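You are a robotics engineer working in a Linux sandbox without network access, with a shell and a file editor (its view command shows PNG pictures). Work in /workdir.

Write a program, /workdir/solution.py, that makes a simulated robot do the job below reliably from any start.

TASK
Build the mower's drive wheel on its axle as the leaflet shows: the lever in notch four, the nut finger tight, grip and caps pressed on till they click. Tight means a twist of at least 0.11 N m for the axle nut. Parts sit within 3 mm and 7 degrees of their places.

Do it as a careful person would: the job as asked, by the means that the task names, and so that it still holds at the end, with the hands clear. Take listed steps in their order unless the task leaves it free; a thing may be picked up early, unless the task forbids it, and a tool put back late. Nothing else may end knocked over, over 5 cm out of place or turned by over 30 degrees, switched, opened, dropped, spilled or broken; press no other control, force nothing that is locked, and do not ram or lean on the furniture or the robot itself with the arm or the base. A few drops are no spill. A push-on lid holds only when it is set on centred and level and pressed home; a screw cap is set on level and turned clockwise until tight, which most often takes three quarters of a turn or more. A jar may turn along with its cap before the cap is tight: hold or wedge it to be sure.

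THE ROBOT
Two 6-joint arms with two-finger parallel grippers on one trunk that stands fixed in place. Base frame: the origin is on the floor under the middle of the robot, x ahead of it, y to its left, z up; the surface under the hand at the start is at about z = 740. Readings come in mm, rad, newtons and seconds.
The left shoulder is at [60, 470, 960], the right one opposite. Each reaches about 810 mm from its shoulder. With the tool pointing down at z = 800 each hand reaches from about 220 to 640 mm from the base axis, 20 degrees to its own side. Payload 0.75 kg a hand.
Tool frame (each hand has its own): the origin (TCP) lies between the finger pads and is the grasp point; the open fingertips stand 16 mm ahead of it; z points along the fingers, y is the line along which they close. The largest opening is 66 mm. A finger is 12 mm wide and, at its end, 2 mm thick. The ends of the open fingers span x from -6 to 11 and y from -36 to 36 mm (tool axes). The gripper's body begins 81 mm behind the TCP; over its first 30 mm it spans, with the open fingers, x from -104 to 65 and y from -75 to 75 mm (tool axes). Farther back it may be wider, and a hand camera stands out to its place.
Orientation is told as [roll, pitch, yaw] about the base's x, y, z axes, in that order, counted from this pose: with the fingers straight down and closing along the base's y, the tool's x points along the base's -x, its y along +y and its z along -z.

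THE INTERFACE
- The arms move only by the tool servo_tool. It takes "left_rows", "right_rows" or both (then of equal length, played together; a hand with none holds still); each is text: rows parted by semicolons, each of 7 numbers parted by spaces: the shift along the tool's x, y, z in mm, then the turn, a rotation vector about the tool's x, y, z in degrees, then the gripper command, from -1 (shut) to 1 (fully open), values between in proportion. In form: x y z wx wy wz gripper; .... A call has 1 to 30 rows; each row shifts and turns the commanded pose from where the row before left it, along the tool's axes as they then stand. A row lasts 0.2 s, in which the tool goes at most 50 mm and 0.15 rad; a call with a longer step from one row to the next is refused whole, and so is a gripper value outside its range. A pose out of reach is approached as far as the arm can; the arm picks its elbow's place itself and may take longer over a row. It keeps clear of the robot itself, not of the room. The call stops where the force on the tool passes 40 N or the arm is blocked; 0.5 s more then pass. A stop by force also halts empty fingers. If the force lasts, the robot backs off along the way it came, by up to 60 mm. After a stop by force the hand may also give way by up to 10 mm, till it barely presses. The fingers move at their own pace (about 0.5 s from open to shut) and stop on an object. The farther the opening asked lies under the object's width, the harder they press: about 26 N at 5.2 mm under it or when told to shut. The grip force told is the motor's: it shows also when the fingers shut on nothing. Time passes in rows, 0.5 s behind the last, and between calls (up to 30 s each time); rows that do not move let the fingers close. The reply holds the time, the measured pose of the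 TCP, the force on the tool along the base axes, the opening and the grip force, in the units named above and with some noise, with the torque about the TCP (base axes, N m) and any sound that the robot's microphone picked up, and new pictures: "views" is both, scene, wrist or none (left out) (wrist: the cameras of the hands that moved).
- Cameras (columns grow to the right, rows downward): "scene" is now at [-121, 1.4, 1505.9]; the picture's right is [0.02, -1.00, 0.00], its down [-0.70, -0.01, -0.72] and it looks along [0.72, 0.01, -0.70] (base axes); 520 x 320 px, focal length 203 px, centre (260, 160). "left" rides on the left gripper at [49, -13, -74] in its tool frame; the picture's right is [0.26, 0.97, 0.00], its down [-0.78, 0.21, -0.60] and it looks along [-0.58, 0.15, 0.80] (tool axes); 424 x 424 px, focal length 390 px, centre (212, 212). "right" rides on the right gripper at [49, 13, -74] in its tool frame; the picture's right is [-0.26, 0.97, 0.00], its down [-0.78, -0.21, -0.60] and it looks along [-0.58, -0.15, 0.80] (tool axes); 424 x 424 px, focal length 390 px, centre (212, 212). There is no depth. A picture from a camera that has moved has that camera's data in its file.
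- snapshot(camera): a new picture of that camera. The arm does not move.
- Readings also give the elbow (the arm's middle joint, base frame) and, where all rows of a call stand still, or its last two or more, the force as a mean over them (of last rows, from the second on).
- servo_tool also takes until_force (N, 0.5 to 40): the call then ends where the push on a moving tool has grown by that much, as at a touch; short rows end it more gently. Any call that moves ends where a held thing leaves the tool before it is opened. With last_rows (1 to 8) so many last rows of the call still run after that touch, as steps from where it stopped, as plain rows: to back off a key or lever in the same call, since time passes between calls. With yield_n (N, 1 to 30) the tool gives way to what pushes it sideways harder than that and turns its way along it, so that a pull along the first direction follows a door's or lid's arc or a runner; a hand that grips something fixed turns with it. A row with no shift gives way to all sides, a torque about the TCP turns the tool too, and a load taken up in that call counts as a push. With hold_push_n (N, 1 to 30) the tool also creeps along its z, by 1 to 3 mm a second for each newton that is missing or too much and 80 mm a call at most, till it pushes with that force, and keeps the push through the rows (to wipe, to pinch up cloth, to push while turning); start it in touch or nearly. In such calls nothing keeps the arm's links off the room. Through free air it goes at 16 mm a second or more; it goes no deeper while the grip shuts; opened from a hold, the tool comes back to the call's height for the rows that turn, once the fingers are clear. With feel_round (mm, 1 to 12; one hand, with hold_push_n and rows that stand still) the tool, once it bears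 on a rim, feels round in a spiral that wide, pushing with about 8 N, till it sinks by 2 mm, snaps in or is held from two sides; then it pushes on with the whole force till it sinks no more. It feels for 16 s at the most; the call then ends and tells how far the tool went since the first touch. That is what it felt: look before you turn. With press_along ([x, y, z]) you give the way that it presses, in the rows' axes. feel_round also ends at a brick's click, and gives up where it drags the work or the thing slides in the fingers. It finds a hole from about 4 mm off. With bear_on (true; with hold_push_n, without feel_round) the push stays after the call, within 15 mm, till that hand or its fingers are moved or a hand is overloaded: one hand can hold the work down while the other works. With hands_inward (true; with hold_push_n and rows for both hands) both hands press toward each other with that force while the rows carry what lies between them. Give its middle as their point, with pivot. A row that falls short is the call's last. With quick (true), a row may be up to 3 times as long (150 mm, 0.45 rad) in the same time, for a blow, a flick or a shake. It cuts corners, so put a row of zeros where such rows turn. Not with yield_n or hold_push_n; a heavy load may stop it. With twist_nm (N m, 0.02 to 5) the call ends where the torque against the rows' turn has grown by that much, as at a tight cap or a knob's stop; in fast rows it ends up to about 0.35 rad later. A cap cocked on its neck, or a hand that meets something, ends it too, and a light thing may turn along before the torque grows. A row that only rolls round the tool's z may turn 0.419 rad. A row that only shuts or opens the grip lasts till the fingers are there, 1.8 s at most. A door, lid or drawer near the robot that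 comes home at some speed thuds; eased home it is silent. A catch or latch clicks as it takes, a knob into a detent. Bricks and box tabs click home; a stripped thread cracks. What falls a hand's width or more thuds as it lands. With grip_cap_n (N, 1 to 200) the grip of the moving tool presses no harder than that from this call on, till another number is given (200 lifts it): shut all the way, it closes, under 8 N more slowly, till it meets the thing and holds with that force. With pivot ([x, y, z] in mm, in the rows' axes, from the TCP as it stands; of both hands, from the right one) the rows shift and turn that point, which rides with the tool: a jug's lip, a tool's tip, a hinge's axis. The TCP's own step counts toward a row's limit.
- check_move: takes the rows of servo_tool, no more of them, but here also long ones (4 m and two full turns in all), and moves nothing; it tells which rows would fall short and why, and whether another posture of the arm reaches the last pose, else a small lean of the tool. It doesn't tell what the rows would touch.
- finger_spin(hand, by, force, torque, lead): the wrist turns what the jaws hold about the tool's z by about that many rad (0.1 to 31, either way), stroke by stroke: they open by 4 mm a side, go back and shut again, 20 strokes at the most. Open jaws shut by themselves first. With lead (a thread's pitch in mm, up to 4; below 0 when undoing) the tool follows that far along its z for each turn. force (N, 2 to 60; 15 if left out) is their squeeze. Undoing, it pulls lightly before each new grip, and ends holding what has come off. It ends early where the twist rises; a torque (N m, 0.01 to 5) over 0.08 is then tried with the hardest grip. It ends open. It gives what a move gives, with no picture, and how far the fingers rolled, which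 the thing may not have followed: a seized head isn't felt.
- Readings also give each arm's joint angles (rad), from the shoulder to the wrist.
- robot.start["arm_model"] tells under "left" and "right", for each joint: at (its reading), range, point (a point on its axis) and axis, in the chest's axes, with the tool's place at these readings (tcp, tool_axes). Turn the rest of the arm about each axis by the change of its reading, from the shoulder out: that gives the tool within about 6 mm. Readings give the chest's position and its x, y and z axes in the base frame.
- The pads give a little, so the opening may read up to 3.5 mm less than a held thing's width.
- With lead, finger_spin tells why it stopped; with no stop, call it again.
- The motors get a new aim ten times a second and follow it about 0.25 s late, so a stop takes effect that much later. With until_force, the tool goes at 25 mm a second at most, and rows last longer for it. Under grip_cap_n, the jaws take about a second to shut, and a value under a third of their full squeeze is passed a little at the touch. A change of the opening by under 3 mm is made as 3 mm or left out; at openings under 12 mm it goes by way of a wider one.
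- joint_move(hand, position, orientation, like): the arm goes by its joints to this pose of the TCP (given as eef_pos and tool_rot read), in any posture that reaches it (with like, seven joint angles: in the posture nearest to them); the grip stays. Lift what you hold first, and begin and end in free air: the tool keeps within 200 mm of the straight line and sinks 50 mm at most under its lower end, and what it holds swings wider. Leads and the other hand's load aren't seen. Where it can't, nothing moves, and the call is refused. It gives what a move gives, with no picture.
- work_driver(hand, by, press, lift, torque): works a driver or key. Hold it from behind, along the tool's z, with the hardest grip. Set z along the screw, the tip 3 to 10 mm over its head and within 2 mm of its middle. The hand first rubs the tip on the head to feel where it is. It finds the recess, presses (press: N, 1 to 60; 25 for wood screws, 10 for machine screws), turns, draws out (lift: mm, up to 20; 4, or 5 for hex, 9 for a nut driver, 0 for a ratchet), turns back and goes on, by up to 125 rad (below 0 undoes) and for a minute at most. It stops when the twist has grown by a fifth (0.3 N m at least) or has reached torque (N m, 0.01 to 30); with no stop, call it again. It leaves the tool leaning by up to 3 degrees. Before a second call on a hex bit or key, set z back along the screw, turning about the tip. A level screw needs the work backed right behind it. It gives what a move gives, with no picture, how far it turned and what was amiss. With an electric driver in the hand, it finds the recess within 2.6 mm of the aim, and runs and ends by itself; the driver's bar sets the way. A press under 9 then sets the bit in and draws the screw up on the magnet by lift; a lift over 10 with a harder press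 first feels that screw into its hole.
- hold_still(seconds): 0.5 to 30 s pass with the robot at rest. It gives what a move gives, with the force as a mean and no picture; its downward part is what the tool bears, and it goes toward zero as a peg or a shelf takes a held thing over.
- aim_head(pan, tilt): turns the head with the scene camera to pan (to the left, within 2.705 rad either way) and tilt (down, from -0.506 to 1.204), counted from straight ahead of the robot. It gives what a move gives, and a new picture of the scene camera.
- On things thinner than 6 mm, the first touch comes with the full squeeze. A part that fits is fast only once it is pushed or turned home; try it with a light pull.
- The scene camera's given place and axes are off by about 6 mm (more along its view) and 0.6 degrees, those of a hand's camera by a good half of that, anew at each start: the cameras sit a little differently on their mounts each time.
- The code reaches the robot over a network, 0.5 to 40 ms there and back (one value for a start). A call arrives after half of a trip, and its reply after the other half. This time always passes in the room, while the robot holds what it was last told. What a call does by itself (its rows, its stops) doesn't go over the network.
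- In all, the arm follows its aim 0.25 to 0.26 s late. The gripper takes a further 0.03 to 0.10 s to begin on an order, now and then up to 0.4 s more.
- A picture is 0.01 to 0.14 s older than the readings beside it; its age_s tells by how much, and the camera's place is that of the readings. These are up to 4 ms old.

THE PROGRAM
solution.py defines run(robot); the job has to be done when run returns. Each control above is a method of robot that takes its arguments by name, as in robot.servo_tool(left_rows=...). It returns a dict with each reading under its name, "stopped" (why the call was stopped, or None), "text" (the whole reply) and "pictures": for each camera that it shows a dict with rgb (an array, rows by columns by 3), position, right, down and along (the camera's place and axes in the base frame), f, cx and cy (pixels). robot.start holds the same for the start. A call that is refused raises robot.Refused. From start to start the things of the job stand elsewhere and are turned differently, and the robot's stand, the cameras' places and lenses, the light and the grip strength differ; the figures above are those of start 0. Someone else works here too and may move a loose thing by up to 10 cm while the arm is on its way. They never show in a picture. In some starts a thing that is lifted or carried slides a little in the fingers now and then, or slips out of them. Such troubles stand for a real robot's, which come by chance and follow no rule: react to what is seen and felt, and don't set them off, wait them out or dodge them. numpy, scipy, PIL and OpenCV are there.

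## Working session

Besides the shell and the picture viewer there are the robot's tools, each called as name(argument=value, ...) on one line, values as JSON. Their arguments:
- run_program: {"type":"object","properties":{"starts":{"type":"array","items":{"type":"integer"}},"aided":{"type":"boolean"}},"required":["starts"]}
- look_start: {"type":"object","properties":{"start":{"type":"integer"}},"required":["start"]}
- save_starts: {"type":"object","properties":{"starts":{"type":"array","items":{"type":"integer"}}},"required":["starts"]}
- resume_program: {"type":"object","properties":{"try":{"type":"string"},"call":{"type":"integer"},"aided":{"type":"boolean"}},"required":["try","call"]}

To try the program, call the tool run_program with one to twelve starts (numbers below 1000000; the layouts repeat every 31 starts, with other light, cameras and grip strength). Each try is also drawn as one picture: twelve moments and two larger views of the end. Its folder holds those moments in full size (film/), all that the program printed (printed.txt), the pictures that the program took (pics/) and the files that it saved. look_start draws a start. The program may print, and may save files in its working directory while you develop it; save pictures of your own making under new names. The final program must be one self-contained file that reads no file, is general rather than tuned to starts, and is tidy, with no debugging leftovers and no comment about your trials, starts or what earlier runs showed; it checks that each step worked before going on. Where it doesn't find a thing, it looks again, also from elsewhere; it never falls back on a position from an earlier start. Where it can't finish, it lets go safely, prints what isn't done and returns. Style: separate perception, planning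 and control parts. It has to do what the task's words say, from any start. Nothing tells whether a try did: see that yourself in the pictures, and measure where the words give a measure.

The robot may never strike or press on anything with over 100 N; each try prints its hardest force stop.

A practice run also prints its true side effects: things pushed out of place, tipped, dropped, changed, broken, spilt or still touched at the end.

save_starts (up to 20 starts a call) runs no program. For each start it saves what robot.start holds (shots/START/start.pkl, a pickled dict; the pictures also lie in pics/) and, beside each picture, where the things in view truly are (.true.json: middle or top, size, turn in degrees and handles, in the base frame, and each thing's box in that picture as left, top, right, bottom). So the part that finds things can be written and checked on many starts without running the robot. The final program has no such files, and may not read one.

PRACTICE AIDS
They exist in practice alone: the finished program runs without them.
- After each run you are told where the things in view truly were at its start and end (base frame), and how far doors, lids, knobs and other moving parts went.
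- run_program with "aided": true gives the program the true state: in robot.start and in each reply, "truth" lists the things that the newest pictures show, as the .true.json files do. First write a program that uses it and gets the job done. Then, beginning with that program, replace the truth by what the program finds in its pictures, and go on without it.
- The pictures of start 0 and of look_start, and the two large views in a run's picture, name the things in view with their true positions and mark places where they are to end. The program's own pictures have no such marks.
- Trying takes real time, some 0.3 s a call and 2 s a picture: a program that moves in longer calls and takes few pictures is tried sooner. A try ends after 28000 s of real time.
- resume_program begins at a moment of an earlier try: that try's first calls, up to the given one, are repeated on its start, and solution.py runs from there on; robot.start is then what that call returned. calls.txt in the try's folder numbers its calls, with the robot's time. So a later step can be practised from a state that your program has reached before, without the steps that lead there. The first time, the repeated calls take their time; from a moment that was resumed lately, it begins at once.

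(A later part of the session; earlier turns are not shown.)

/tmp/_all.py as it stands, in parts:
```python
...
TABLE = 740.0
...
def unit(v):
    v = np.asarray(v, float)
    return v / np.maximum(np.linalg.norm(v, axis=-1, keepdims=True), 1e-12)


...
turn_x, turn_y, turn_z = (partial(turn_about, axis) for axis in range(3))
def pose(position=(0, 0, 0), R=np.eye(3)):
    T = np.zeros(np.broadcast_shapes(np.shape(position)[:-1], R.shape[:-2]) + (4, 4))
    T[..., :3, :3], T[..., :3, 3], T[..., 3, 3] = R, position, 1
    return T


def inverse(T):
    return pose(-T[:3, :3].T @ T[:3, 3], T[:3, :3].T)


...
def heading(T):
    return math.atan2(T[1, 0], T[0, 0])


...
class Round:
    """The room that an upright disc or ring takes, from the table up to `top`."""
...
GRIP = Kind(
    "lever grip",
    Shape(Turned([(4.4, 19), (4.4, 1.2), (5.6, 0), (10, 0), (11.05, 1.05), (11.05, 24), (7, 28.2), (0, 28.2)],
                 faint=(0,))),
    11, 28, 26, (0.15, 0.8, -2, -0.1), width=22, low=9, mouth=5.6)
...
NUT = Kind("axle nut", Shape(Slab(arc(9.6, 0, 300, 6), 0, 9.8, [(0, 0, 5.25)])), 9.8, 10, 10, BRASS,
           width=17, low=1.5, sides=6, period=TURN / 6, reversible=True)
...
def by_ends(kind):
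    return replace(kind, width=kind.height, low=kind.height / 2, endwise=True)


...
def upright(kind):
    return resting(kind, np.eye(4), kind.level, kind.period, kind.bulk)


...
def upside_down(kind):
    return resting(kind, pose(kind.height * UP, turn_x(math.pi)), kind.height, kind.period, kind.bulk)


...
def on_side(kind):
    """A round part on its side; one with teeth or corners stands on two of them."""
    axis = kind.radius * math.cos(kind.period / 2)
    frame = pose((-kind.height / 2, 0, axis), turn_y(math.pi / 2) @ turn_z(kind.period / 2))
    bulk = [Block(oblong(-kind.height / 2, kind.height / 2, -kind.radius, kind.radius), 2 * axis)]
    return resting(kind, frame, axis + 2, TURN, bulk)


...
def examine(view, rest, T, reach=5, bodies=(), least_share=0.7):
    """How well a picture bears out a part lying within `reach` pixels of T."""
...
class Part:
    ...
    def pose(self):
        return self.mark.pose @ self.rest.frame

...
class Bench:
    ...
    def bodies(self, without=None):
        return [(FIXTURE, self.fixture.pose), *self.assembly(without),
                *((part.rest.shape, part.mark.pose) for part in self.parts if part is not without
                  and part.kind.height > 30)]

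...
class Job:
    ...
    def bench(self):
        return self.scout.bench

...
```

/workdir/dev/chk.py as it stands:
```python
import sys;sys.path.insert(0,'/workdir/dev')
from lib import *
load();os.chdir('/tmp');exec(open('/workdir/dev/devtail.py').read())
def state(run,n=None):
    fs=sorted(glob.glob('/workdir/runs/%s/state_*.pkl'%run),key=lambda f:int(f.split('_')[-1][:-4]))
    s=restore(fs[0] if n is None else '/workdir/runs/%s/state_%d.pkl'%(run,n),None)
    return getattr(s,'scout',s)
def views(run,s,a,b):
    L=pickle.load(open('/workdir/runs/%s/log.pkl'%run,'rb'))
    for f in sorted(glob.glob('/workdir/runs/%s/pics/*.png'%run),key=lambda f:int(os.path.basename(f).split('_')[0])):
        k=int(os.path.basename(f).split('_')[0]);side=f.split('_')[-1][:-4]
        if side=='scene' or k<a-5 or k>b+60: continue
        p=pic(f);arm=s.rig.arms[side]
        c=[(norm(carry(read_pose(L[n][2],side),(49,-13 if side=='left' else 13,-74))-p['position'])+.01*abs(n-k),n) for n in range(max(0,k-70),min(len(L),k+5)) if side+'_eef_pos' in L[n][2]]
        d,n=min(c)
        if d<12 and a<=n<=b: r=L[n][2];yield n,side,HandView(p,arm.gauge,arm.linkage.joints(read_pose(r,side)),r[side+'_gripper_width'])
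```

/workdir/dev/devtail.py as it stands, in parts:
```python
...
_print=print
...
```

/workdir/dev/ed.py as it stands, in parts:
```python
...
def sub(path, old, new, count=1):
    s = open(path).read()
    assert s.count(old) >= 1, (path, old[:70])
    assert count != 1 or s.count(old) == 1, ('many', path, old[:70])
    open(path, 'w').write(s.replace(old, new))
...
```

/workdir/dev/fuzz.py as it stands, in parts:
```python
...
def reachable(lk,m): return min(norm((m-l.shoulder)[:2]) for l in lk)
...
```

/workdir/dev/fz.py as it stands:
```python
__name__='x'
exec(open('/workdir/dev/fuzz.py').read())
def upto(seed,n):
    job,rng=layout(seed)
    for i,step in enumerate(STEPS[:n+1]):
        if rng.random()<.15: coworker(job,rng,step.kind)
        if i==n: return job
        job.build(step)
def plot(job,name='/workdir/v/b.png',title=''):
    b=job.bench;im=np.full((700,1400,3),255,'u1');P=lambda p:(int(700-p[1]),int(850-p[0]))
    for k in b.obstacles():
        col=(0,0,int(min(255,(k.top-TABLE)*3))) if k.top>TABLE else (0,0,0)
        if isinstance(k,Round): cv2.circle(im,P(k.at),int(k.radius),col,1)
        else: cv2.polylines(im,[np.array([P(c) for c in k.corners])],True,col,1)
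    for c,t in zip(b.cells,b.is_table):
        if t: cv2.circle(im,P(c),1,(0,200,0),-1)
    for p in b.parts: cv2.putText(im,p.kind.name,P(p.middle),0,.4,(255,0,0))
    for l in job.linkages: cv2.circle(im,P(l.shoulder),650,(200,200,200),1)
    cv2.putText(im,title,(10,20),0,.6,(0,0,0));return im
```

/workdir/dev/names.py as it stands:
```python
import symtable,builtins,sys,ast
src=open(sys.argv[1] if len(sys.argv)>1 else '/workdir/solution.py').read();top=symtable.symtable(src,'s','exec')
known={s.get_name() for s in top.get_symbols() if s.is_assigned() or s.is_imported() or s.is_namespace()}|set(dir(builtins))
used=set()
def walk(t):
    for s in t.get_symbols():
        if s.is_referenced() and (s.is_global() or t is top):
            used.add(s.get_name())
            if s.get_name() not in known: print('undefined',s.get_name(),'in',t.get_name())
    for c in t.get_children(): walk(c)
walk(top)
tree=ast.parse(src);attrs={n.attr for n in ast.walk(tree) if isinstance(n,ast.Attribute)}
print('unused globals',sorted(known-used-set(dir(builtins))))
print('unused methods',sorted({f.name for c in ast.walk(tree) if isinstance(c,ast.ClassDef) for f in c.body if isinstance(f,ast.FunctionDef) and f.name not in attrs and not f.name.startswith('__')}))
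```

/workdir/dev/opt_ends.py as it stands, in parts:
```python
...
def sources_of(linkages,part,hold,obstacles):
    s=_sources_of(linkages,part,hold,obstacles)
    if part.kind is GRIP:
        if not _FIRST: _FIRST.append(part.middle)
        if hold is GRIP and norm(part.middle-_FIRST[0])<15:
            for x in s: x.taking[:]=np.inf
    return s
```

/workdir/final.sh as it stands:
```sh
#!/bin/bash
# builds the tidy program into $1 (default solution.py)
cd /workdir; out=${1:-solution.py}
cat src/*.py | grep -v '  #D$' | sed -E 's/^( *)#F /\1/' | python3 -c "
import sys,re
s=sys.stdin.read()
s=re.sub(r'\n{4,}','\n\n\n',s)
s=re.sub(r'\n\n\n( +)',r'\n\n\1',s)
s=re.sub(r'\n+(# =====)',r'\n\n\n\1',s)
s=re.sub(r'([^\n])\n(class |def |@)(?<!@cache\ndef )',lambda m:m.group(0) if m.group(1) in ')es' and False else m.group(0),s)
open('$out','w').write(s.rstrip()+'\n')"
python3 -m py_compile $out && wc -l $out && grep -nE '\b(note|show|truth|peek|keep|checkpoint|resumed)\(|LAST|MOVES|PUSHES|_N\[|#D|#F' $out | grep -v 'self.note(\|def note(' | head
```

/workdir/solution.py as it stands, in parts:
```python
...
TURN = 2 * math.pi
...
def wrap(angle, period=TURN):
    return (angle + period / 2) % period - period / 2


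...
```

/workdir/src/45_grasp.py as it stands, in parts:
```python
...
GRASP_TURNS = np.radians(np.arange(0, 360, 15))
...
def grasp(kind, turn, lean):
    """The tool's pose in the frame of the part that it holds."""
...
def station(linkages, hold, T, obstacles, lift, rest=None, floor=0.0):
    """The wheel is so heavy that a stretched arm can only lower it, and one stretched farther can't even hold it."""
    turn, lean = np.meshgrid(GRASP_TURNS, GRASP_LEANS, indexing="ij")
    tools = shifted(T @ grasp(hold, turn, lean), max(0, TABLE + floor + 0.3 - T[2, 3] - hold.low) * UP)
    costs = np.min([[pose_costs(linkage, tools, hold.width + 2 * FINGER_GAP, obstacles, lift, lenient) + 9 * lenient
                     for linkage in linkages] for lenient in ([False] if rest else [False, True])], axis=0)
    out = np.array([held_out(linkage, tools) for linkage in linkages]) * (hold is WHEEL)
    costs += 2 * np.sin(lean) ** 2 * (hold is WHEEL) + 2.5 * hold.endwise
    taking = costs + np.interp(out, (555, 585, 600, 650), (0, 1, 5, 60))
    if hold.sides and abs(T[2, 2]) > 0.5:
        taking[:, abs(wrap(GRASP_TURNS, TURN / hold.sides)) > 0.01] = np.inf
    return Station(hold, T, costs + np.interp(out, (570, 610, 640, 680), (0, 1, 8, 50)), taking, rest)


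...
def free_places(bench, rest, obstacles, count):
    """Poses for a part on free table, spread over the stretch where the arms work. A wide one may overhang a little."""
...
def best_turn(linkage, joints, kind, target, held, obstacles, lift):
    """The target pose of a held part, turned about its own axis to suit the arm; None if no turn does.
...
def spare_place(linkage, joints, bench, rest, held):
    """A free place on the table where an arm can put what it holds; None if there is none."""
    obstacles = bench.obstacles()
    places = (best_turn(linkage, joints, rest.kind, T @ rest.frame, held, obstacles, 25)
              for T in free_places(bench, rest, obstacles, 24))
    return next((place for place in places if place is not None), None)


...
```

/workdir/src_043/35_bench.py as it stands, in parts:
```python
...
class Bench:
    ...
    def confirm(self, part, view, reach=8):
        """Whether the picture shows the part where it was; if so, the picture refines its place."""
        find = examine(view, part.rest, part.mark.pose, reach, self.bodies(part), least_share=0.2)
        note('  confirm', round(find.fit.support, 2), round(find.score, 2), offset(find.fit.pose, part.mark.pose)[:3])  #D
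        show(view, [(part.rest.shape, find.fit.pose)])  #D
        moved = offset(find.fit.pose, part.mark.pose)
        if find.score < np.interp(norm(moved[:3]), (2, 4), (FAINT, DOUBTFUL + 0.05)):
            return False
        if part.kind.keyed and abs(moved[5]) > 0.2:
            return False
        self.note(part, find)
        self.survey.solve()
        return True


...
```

```bash
cd /workdir; export OMP_NUM_THREADS=1 OPENBLAS_NUM_THREADS=1; cat > /tmp/t2.py <<'E'
exec(open('/workdir/dev/chk.py').read())
import re
for d in sorted(glob.glob('/workdir/runs/04[014]_*')):
    run=d.split('/')[-1];L=open(d+'/notes.txt').read().split('\n')
    try: i=[k for k,l in enumerate(L) if 'CHECKPOINT lever grip' in l][0]
    except IndexError: continue
    n0=int(L[i].split()[0]);s=state(run,n0);g=[p for p in s.bench.parts if p.kind is GRIP]
    if not g or not g[0].rest.lying: continue
    g=g[0];c=[l for l in L[i:] if 'confirm' in l][0];n=int(c.split()[0])
    for m,side,v in views(run,s,n,n):
        a=examine(v,g.rest,g.mark.pose,22,s.bench.bodies(g),least_share=.2);b=examine(v,g.rest,g.mark.pose@pose(R=turn_z(math.pi)),22,s.bench.bodies(g),least_share=.2)
        _print(run,c.strip()[:30],'| %.2f %.2f rev %.2f %.2f  diff %.2f'%(a.fit.support,a.score,b.fit.support,b.score,a.score-b.score),'facing %.2f'%(g.pose[:3,2]@unit(v.eye-g.middle)))
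E
timeout 550 python3 /tmp/t2.py 2>&1 | tail -40
```

```text
040_start124 228   confirm 0.74 0.74 [-0.5  | 0.74 0.74 rev 0.54 0.63  diff 0.11 facing 0.06
040_start129 316   confirm 0.01 0.0 [ 1.  - | 0.01 0.00 rev 0.01 0.00  diff 0.00 facing 0.27
040_start131 224   confirm 0.63 0.67 [-0.8  | 0.63 0.67 rev 0.36 0.57  diff 0.10 facing 0.18
040_start132 230   confirm 0.01 0.0 [-0.6 - | 0.01 0.00 rev 0.01 0.00  diff 0.00 facing 0.09
040_start133 207   confirm 0.93 0.93 [-0.1  | 0.93 0.93 rev 0.74 0.74  diff 0.19 facing 0.81
040_start135 217   confirm 0.82 0.82 [-0.5  | 0.82 0.82 rev 0.47 0.61  diff 0.20 facing 0.26
040_start136 197   confirm 0.66 0.68 [-0.6  | 0.66 0.68 rev 0.43 0.60  diff 0.08 facing 0.13
040_start138 221   confirm 0.77 0.71 [-1.2  | 0.77 0.71 rev 0.49 0.49  diff 0.22 facing 0.83
040_start140 205   confirm 0.75 0.75 [ 0.3  | 0.75 0.75 rev 0.48 0.62  diff 0.13 facing 0.13
040_start144 189   confirm 0.85 0.85 [-0.2  | 0.85 0.85 rev 0.49 0.62  diff 0.22 facing 0.13
041_start157 248   confirm 0.75 0.75 [0.6 0 | 0.75 0.75 rev 0.45 0.60  diff 0.15 facing 0.35
041_start159 206   confirm 0.88 0.88 [-0.4  | 0.88 0.88 rev 0.60 0.64  diff 0.24 facing 0.02
041_start161 189   confirm 0.83 0.83 [-0.3  | 0.83 0.83 rev 0.57 0.63  diff 0.21 facing 0.11
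041_start165 198   confirm 0.76 0.76 [-0.3  | 0.76 0.76 rev 0.54 0.61  diff 0.15 facing 0.03
041_start168 210   confirm 0.69 0.69 [ 0.6  | 0.69 0.69 rev 0.42 0.59  diff 0.10 facing -0.34
041_start172 269   confirm 0.82 0.82 [0.1 0 | 0.82 0.82 rev 0.67 0.68  diff 0.14 facing 0.07
041_start174 225   confirm 0.72 0.72 [-0.   | 0.72 0.72 rev 0.38 0.58  diff 0.14 facing 0.15
041_start175 387   confirm 0.77 0.77 [0.  0 | 0.77 0.77 rev 0.48 0.58  diff 0.19 facing 0.12
044_start132 227   confirm 0.45 0.53 [-2.3  | 0.45 0.53 rev 0.65 0.68  diff -0.15 facing -0.11
044_start139 224   confirm 0.86 0.86 [ 0.1  | 0.86 0.86 rev 0.60 0.63  diff 0.23 facing 0.11
044_start165 218   confirm 0.61 0.61 [ 0.3  | 0.28 0.00 rev 0.30 0.00  diff 0.00 facing 0.65
044_start168 190   confirm 0.75 0.75 [ 0.8  | 0.75 0.75 rev 0.54 0.64  diff 0.11 facing -0.10
044_start28 217   confirm 0.82 0.75 [ 0.3  | 0.82 0.75 rev 0.54 0.54  diff 0.22 facing 0.84
```

```bash
cd /workdir; python3 - <<'E'
exec(open('/workdir/dev/ed.py').read())
sub('src/35_bench.py','''        """Whether the picture shows the part where it was; if so, the picture refines its place."""
        find = examine(view, part.rest, part.mark.pose, reach, self.bodies(part), least_share=0.2)
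''','''        """Whether the picture shows the part where and how it was; if so, the picture refines its place."""
        look = partial(examine, view, part.rest, reach=reach, bodies=self.bodies(part), least_share=0.2)
        find, end_for_end = look(part.mark.pose), part.mark.pose @ pose(R=turn_z(math.pi))
''')
sub('src/35_bench.py','''        if part.kind.keyed and abs(moved[5]) > 0.2:
            return False
''','''        if part.kind.keyed and abs(moved[5]) > 0.2:
            return False
        if part.rest.lying and part.kind.mouth and look(end_for_end).score > find.score + 0.07:
            return False
''')
sub('src/45_grasp.py','''    """A free place on the table where an arm can put what it holds; None if there is none."""
    obstacles = bench.obstacles()
    places = (best_turn(linkage, joints, rest.kind, T @ rest.frame, held, obstacles, 25)
              for T in free_places(bench, rest, obstacles, 24))
    return next((place for place in places if place is not None), None)
''','''    """A free place where an arm can put what it holds, and best take it up again; None if there is none."""
    obstacles, best = bench.obstacles(), (math.inf, None)
    for T in free_places(bench, rest, obstacles, 24):
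        place = best_turn(linkage, joints, rest.kind, T @ rest.frame, held, obstacles, 25)
        if place is not None:
            cost = min(99, station([linkage], rest.kind, place, obstacles, 40).taking.min())
            best = min(best, (cost, place), key=lambda option: option[0])
        if best[0] < 4:
            break
    return best[1]
''')
E
export OMP_NUM_THREADS=1 OPENBLAS_NUM_THREADS=1; cat > /tmp/t3.py <<'E'
exec(open('/workdir/dev/chk.py').read())
for run,n in (('044_start132',225),('044_start168',188),('044_start139',222)):
    s=state(run,n);b=s.bench;b.parts=[p for p in b.parts if p.kind is not GRIP];arm=s.rig.arms['right']
    for nm,held in (('wrong',inverse(grasp(GRIP,0.,np.radians(45)))@upside_down(GRIP).frame),('ok',inverse(grasp(GRIP,0.,np.radians(45)))),('ends',inverse(grasp(by_ends(GRIP),0.,0.)))):
        for rest in (upright(GRIP),on_side(GRIP)):
            t=time.time();p=spare_place(arm.linkage,arm.joints,b,rest,held)
            _print(run,nm,rest.lying,None if p is None else (p[:3,3].round(),p[:3,2].round(1),round(station([arm.linkage],GRIP,p,b.obstacles(),40).taking.min(),1)),'%.1fs'%(time.time()-t))
E
timeout 550 python3 /tmp/t3.py 2>&1 | tail -40
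```

```text
044_start132 wrong False None 0.0s
044_start132 wrong True None 0.7s
044_start132 ok False (array([ 278., -188.,  740.]), array([0., 0., 1.]), np.float64(0.1)) 0.6s
044_start132 ok True None 0.7s
044_start132 ends False None 0.0s
044_start132 ends True (array([ 284., -188.,  751.]), array([1., 0., 0.]), np.float64(0.1)) 0.3s
044_start168 wrong False None 0.0s
044_start168 wrong True None 0.7s
044_start168 ok False (array([270., -20., 740.]), array([0., 0., 1.]), np.float64(0.1)) 0.4s
044_start168 ok True None 0.7s
044_start168 ends False None 0.0s
044_start168 ends True (array([256., -20., 751.]), array([1., 0., 0.]), np.float64(0.1)) 0.3s
044_start139 wrong False None 0.0s
044_start139 wrong True None 0.8s
044_start139 ok False (array([374., 120., 740.]), array([0., 0., 1.]), np.float64(0.7)) 0.1s
044_start139 ok True None 0.7s
044_start139 ends False None 0.0s
044_start139 ends True (array([ 360., -280.,  751.]), array([1., 0., 0.]), np.float64(0.1)) 0.4s
```

```bash
cd /workdir; export OMP_NUM_THREADS=1 OPENBLAS_NUM_THREADS=1; cat > /tmp/t3.py <<'E'
exec(open('/workdir/dev/chk.py').read())
for run,n in (('044_start132',225),('044_start168',188),('044_start139',222)):
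    s=state(run,n);b=s.bench;b.parts=[p for p in b.parts if p.kind is not GRIP];arm=s.rig.arms['right']
    for L in (45,-45):
      g=grasp(GRIP,0.,np.radians(L))
      for nm,held in (('wrong',inverse(g)@upside_down(GRIP).frame),('ok',inverse(g))):
        for rest in (on_side(GRIP),):
            t=time.time();p=spare_place(arm.linkage,arm.joints,b,rest,held)
            _print(run,L,round(57.3*math.asin(g[2,0])),g[:3,3].round(1),nm,rest.lying,None if p is None else (p[:3,3].round(),p[:3,2].round(1),round(station([arm.linkage],GRIP,p,b.obstacles(),40).taking.min(),1)),'%.1fs'%(time.time()-t))
E
timeout 550 python3 /tmp/t3.py 2>&1 | tail -40; grep -n "def tool_axes" -A6 src/*.py
```

```text
044_start132 45 -45 [-7.1  0.  26.3] wrong True None 0.7s
044_start132 45 -45 [-7.1  0.  26.3] ok True None 0.6s
044_start132 -45 45 [11.6  0.  21.8] wrong True (array([ 298., -202.,  751.]), array([0., 1., 0.]), np.float64(0.1)) 0.3s
044_start132 -45 45 [11.6  0.  21.8] ok True (array([ 288., -198.,  751.]), array([0.7, 0.7, 0. ]), np.float64(0.1)) 0.3s
044_start168 45 -45 [-7.1  0.  26.3] wrong True None 0.7s
044_start168 45 -45 [-7.1  0.  26.3] ok True None 0.7s
044_start168 -45 45 [11.6  0.  21.8] wrong True (array([280., -30., 751.]), array([-0.7,  0.7,  0. ]), np.float64(0.1)) 0.4s
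044_start168 -45 45 [11.6  0.  21.8] ok True (array([256., -20., 751.]), array([1., 0., 0.]), np.float64(0.1)) 0.3s
044_start139 45 -45 [-7.1  0.  26.3] wrong True None 0.8s
044_start139 45 -45 [-7.1  0.  26.3] ok True None 0.8s
044_start139 -45 45 [11.6  0.  21.8] wrong True (array([364.,  90., 751.]), array([0.7, 0.7, 0. ]), np.float64(0.7)) 0.3s
044_start139 -45 45 [11.6  0.  21.8] ok True (array([384., 110., 751.]), array([-0.7, -0.7,  0. ]), np.float64(0.6)) 0.3s
src/05_kin.py:3:def tool_axes(yaw, lean=0.0):
src/05_kin.py-4-    """Fingers down, closing level; `lean` swings the fingertips toward the heading `yaw`."""
src/05_kin.py-5-    return turn_z(yaw) @ turn_y(math.pi - lean)
src/05_kin.py-6-
src/05_kin.py-7-
src/05_kin.py-8-class Linkage:
src/05_kin.py-9-    """Kinematics of one arm: yaw, two pitch joints and a roll-pitch-roll wrist. Zero points straight up."""
```

```bash
cd /workdir; ./final.sh; python3 dev/names.py solution.py | head; awk 'length>120' solution.py | head; export OMP_NUM_THREADS=1 OPENBLAS_NUM_THREADS=1; GAP=7 timeout 3000 python3 dev/fuzz.py r 145 300 > /tmp/fuzz2.txt 2>&1; grep -c . /tmp/fuzz2.txt; grep -E "FAIL|CRASH" /tmp/fuzz2.txt | cut -c1-500
```

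```text
3100 solution.py
unused globals ['run']
unused methods []
Still running in the background as job /tmp/bash_jobs.1000/9aa193eea094 (pid 19009).
```

```bash
sleep 570; grep -c . /tmp/fuzz2.txt; grep -E "FAIL|CRASH|PUSH|ASKEW|NOVIEW" /tmp/fuzz2.txt | cut -c1-420
```

```text
98
170 FAIL the axle nut could not be seated [497. -15.]  0:~r15 1:r29 2:r22 3:~r52 4:r22 5:r29 6:r22 7:r29 8:r29 9:~l29 10:r22 11:l22 12:{there is no way to take the axle nut}{there is no way to take the axle nut}{there is no way to take the axle nut}{there is no way to take the axle nut}{there is no way to take the axle nut}{there is no way to take the axle nut}{there is no way to take the axle nut}{there is no way to
```

```bash
cd /workdir; pgrep -af fuzz | head -3; grep -c . /tmp/fuzz2.txt; grep -E "FAIL|CRASH|PUSH|ASKEW|NOVIEW" /tmp/fuzz2.txt | cut -c1-260; cat /tmp/bash_jobs.1000/9aa193eea094/rc 2>/dev/null
```

```text
155
170 FAIL the axle nut could not be seated [497. -15.]  0:~r15 1:r29 2:r22 3:~r52 4:r22 5:r29 6:r22 7:r29 8:r29 9:~l29 10:r22 11:l22 12:{there is no way to take the axle nut}{there is no way to take the axle nut}{there is no way to take the axle nut}{there is n
0
```

```bash
cd /workdir; export OMP_NUM_THREADS=1 OPENBLAS_NUM_THREADS=1 GAP=7; cat > /tmp/t1.py <<'E'
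exec(open('/workdir/dev/fz.py').read())
job=upto(170,12)
g=[p for p in job.bench.parts if p.kind is NUT][0]
_print(g.middle,np.degrees(heading(g.mark.pose)),reachable(job.linkages,g.middle))
_print([s.taking.min() for s in sources_of(job.linkages,g,NUT,job.bench.obstacles())],[s.holding.min() for s in sources_of(job.linkages,g,NUT,job.bench.obstacles())])
_print([s.taking.min() for s in sources_of(job.linkages,g,NUT,[Round(1,TABLE,np.array([0,0.]))])])
a=plot(job,title='12');job=upto(170,9);cv2.imwrite('/workdir/v/b.png',np.vstack([plot(job,title='9'),a]))
g=[p for p in job.bench.parts if p.kind is NUT][0];_print([s.taking.min() for s in sources_of(job.linkages,g,NUT,job.bench.obstacles())])
E
timeout 500 python3 /tmp/t1.py 2>&1 | tail -20
```

```text
[628.2  17.5 750. ] -133.68603386479393 726.3681583950555
[np.float64(inf)] [np.float64(inf)]
[np.float64(inf)]
[np.float64(inf)]
```

View /workdir/v/b.png

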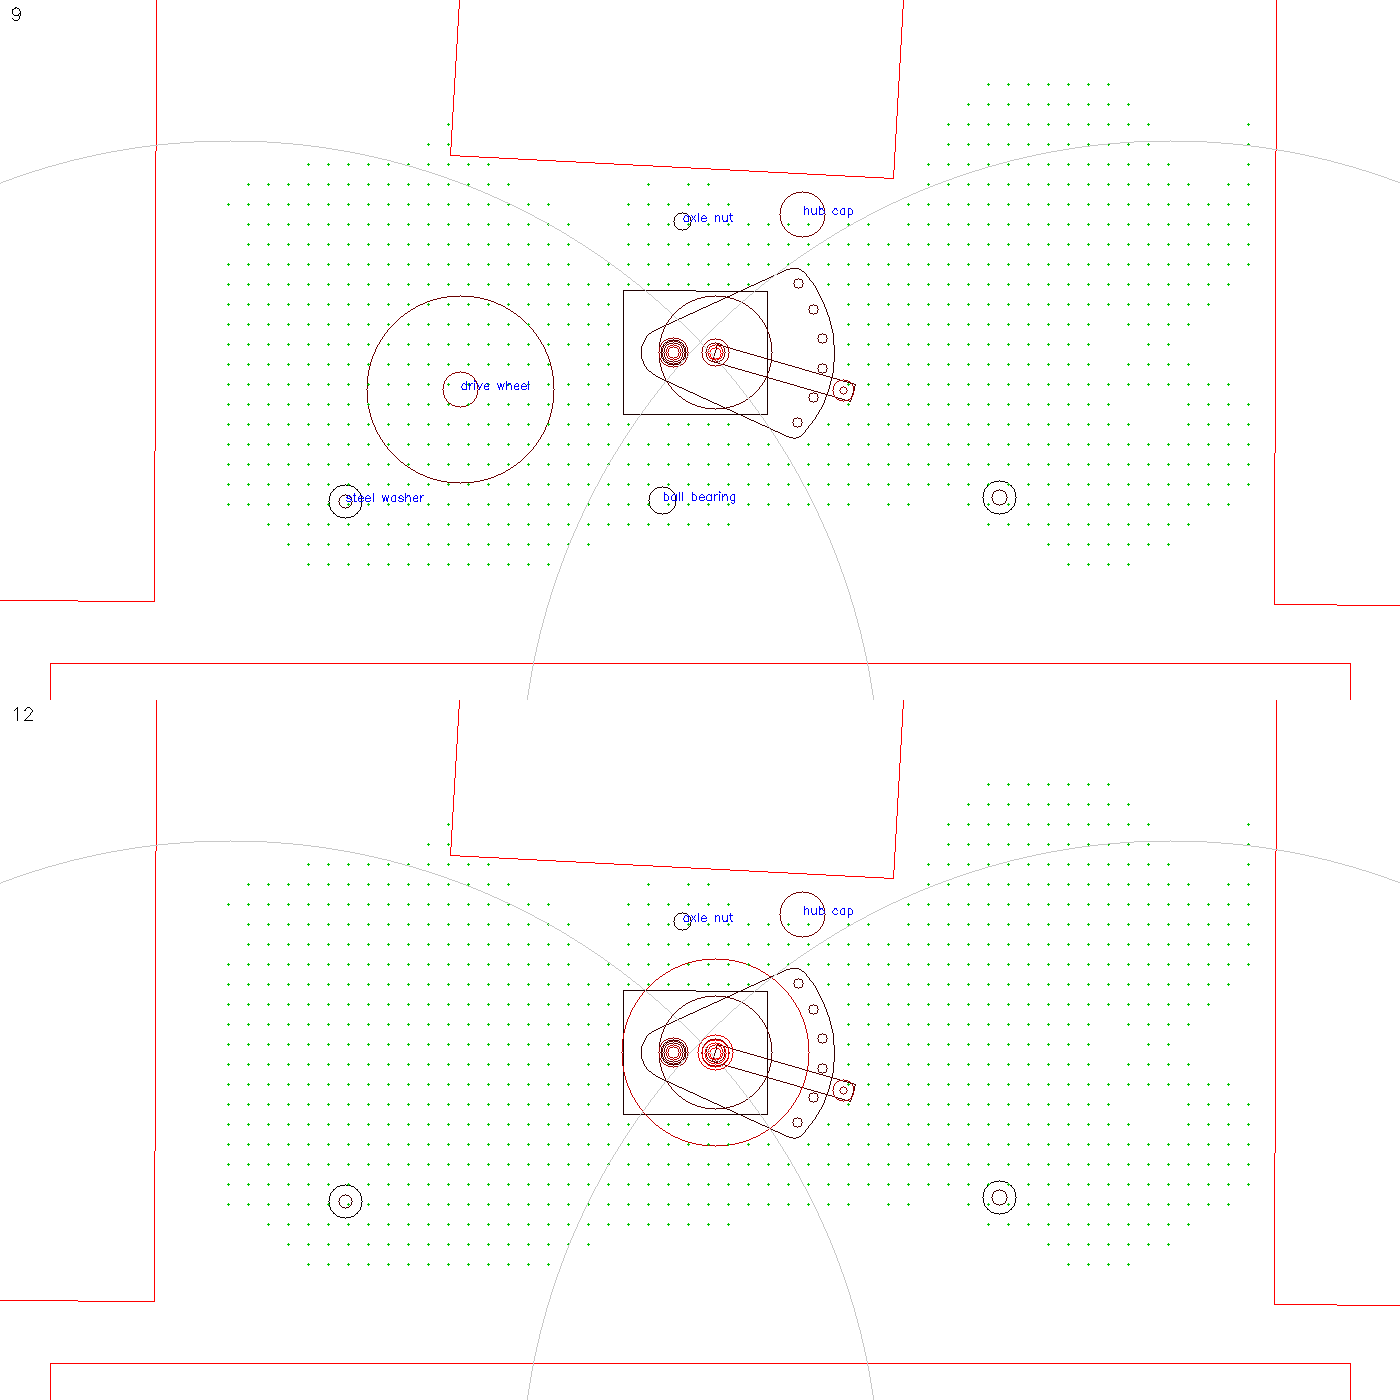

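```bash
cd /workdir; python3 - <<'E'
exec(open('/workdir/dev/ed.py').read())
sub('src/45_grasp.py','''        taking[:, abs(wrap(GRASP_TURNS, TURN / hold.sides)) > 0.01] = np.inf
''','''        taking[:, abs(wrap(GRASP_TURNS, TURN / hold.sides)) > 0.01] += np.inf if hold.keyed else 20
''')
E
export OMP_NUM_THREADS=1 OPENBLAS_NUM_THREADS=1; GAP=7 timeout 500 python3 dev/fuzz.py 170 171 2>&1 | cut -c1-400; ./final.sh; python3 dev/names.py solution.py | head; awk 'length>120' solution.py | head; cp solution.py dev/final_045.py; diff dev/final_042.py solution.py | head -220; ls runs | sed 's/.*start//' | sort -n | uniq | tr '\n' ' '
```

```text
171 ok [445. -63.]  0:r22 1:l15 2:r7 3:r52 4:l22 5:r7 6:r7 7:r7 8:~r7 9:l29 10:l22 11:l22 12:l22 13:r15 29s
170 ok [497. -15.]  0:~r15 1:r29 2:r22 3:~r52 4:r22 5:r29 6:r22 7:l0>wheel l45(40)>nut r29 8:r29 9:~l29 10:~r22 11:l22 12:r22 13:r29 48s
3100 solution.py
unused globals ['run']
unused methods []
442a443
>     endwise: bool = False     # it is held from end to end
543a545,549
> @cache
> def by_ends(kind):
>     return replace(kind, width=kind.height, low=kind.height / 2, endwise=True)
> 
> 
641a648
> KINDS = {step.kind.name: step.kind for step in STEPS}
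1357a1365,1367
>     def step_for(self, kind):
>         return next(step for step in STEPS if step.kind is kind and step not in self.built)
> 
1360c1370
<         if step.kind is GRIP:
---
>         if step.kind is GRIP and STEPS[0] in self.built:
1395,1396c1405,1407
<         """Whether the picture shows the part where it was; if so, the picture refines its place."""
<         find = examine(view, part.rest, part.mark.pose, reach, self.bodies(part), least_share=0.2)
---
>         """Whether the picture shows the part where and how it was; if so, the picture refines its place."""
>         look = partial(examine, view, part.rest, reach=reach, bodies=self.bodies(part), least_share=0.2)
>         find, end_for_end = look(part.mark.pose), part.mark.pose @ pose(R=turn_z(math.pi))
1401a1413,1414
>         if part.rest.lying and part.kind.mouth and look(end_for_end).score > find.score + 0.07:
>             return False
1660a1674,1676
>     if kind.endwise:
>         across = turn_z(turn) @ turn_x(np.copysign(math.pi / 2, lean))
>         return pose(kind.low * UP, across) @ pose((-3.15, 0, 0.75 * kind.radius - 16.3))
1711c1727
<     costs += 2 * np.sin(lean) ** 2 * (hold is WHEEL)
---
>     costs += 2 * np.sin(lean) ** 2 * (hold is WHEEL) + 2.5 * hold.endwise
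1714c1730
<         taking[:, abs(wrap(GRASP_TURNS, TURN / hold.sides)) > 0.01] = np.inf
---
>         taking[:, abs(wrap(GRASP_TURNS, TURN / hold.sides)) > 0.01] += np.inf if hold.keyed else 20
1765c1781
<         axes = source.pose[:3, :3] @ tool_axes(*np.meshgrid(GRASP_TURNS, GRASP_LEANS, indexing="ij"))
---
>         axes = (source.pose @ grasp(hold, *np.meshgrid(GRASP_TURNS, GRASP_LEANS, indexing="ij")))[..., :3, :3]
1796c1812
<     holds = [kind] + [LEVER_BY_POST] * (kind is LEVER)
---
>     holds = [kind, LEVER_BY_POST] if kind is LEVER else [kind] + [by_ends(kind)] * (part.rest.lying and not kind.flat)
1866c1882
<     if not 8 < gap < 90:
---
>     if not 8 < gap < 130:
1868,1869c1884,1888
<     now, then = (station(linkages, part.kind, part.pose, bench.obstacles() + more, 40).taking.min()
<                  for more in ([], coming))
---
>     for without in ([], [other for other in bench.parts if other is not part]):
>         now, then = (station(linkages, part.kind, part.pose, bench.obstacles(*without) + more, 40).taking.min()
>                      for more in ([], coming))
>         if np.isfinite(now):
>             break
1872a1892,1903
> def room_making_move(linkages, bench, part, keep_off=()):
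>     """A neighbour but for which a part could be taken, and the move that takes it aside; None if there is none."""
>     keep_off = [Round(90, TABLE + 2, part.middle[:2]), *keep_off]
>     for other in [other for other in bench.parts if other is not part and gap_to(part, other.bulk) < 130]:
>         sources = sources_of(linkages, part, part.kind, bench.obstacles(other))
>         if any(np.isfinite(source.taking).any() for source in sources):
>             move = next_move(linkages, bench, other, bench.step_for(other.kind), keep_off)
>             if move:
>                 return other, move
>     return None
> 
> 
1888,1892c1919,1928
<     """A free place on the table where an arm can put what it holds; None if there is none."""
<     obstacles = bench.obstacles()
<     places = (best_turn(linkage, joints, rest.kind, T @ rest.frame, held, obstacles, 25)
<               for T in free_places(bench, rest, obstacles, 24))
<     return next((place for place in places if place is not None), None)
---
>     """A free place where an arm can put what it holds, and best take it up again; None if there is none."""
>     obstacles, best = bench.obstacles(), (math.inf, None)
>     for T in free_places(bench, rest, obstacles, 24):
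>         place = best_turn(linkage, joints, rest.kind, T @ rest.frame, held, obstacles, 25)
>         if place is not None:
>             cost = min(99, station([linkage], rest.kind, place, obstacles, 40).taking.min())
>             best = min(best, (cost, place), key=lambda option: option[0])
>         if best[0] < 4:
>             break
>     return best[1]
2559c2595
<         kind = LEVER if self.kind is LEVER_BY_POST else self.kind
---
>         kind = KINDS[self.kind.name]
2898,2899c2934
<         plans = [(part, next_move(self.linkages, self.bench, part, step, keep_off)) for part in parts]
<         plans = [(part, move) for part, move in plans if move]
---
>         """The part to carry next, and how: the handiest of these parts, or else a neighbour that hems one in."""
2902c2937,2940
<         if not plans:
---
>         plans = [(part, next_move(self.linkages, self.bench, part, step, keep_off)) for part in parts]
>         plan = min((plan for plan in plans if plan[1]), key=lambda plan: plan[1].cost, default=None)
>         plan = plan or room_making_move(self.linkages, self.bench, parts[0], keep_off)
>         if plan is None:
2904,2905c2942
<         part, move = min(plans, key=lambda plan: plan[1].cost)
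<         return part, move
---
>         return plan
2928,2931c2965,2967
<         for part in list(bench.parts):
<             if part.kind is not step.kind and in_the_way(self.linkages, bench, part, coming):
<                 later = next(later for later in STEPS if later.kind is part.kind and later not in bench.built)
<                 self.shift(*self.plan(later, [part], coming))
---
>         for part in [part for part in bench.parts if part.kind is not step.kind] * 2:
>             if part in bench.parts and in_the_way(self.linkages, bench, part, coming):
>                 self.shift(*self.plan(bench.step_for(part.kind), [part], coming))
2938c2974
<         for _ in range(4):
---
>         for _ in range(5):
2945c2981
<             if step.kind is WHEEL:
---
>             if step.kind is part.kind is WHEEL:
3048c3084
<         with suppress(Trouble, self.rig.robot.Refused):
---
>         with suppress(Exception):
3050c3086
<         with suppress(Trouble, self.rig.robot.Refused):
---
>         with suppress(Exception):
3061c3097
<     except (Trouble, robot.Refused) as trouble:
---
>     except Exception as trouble:
0 1 2 3 4 5 6 7 8 9 10 11 12 13 14 15 16 17 18 19 20 21 22 23 24 25 26 27 28 29 30 31 32 33 34 35 36 37 38 40 41 42 43 44 45 48 50 51 62 63 65 66 68 69 72 93 94 95 96 97 99 100 103 106 110 112 113 124 129 131 132 133 135 136 138 139 140 142 144 156 157 158 159 161 162 165 168 171 172 174 175 188 189 199 206 
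```

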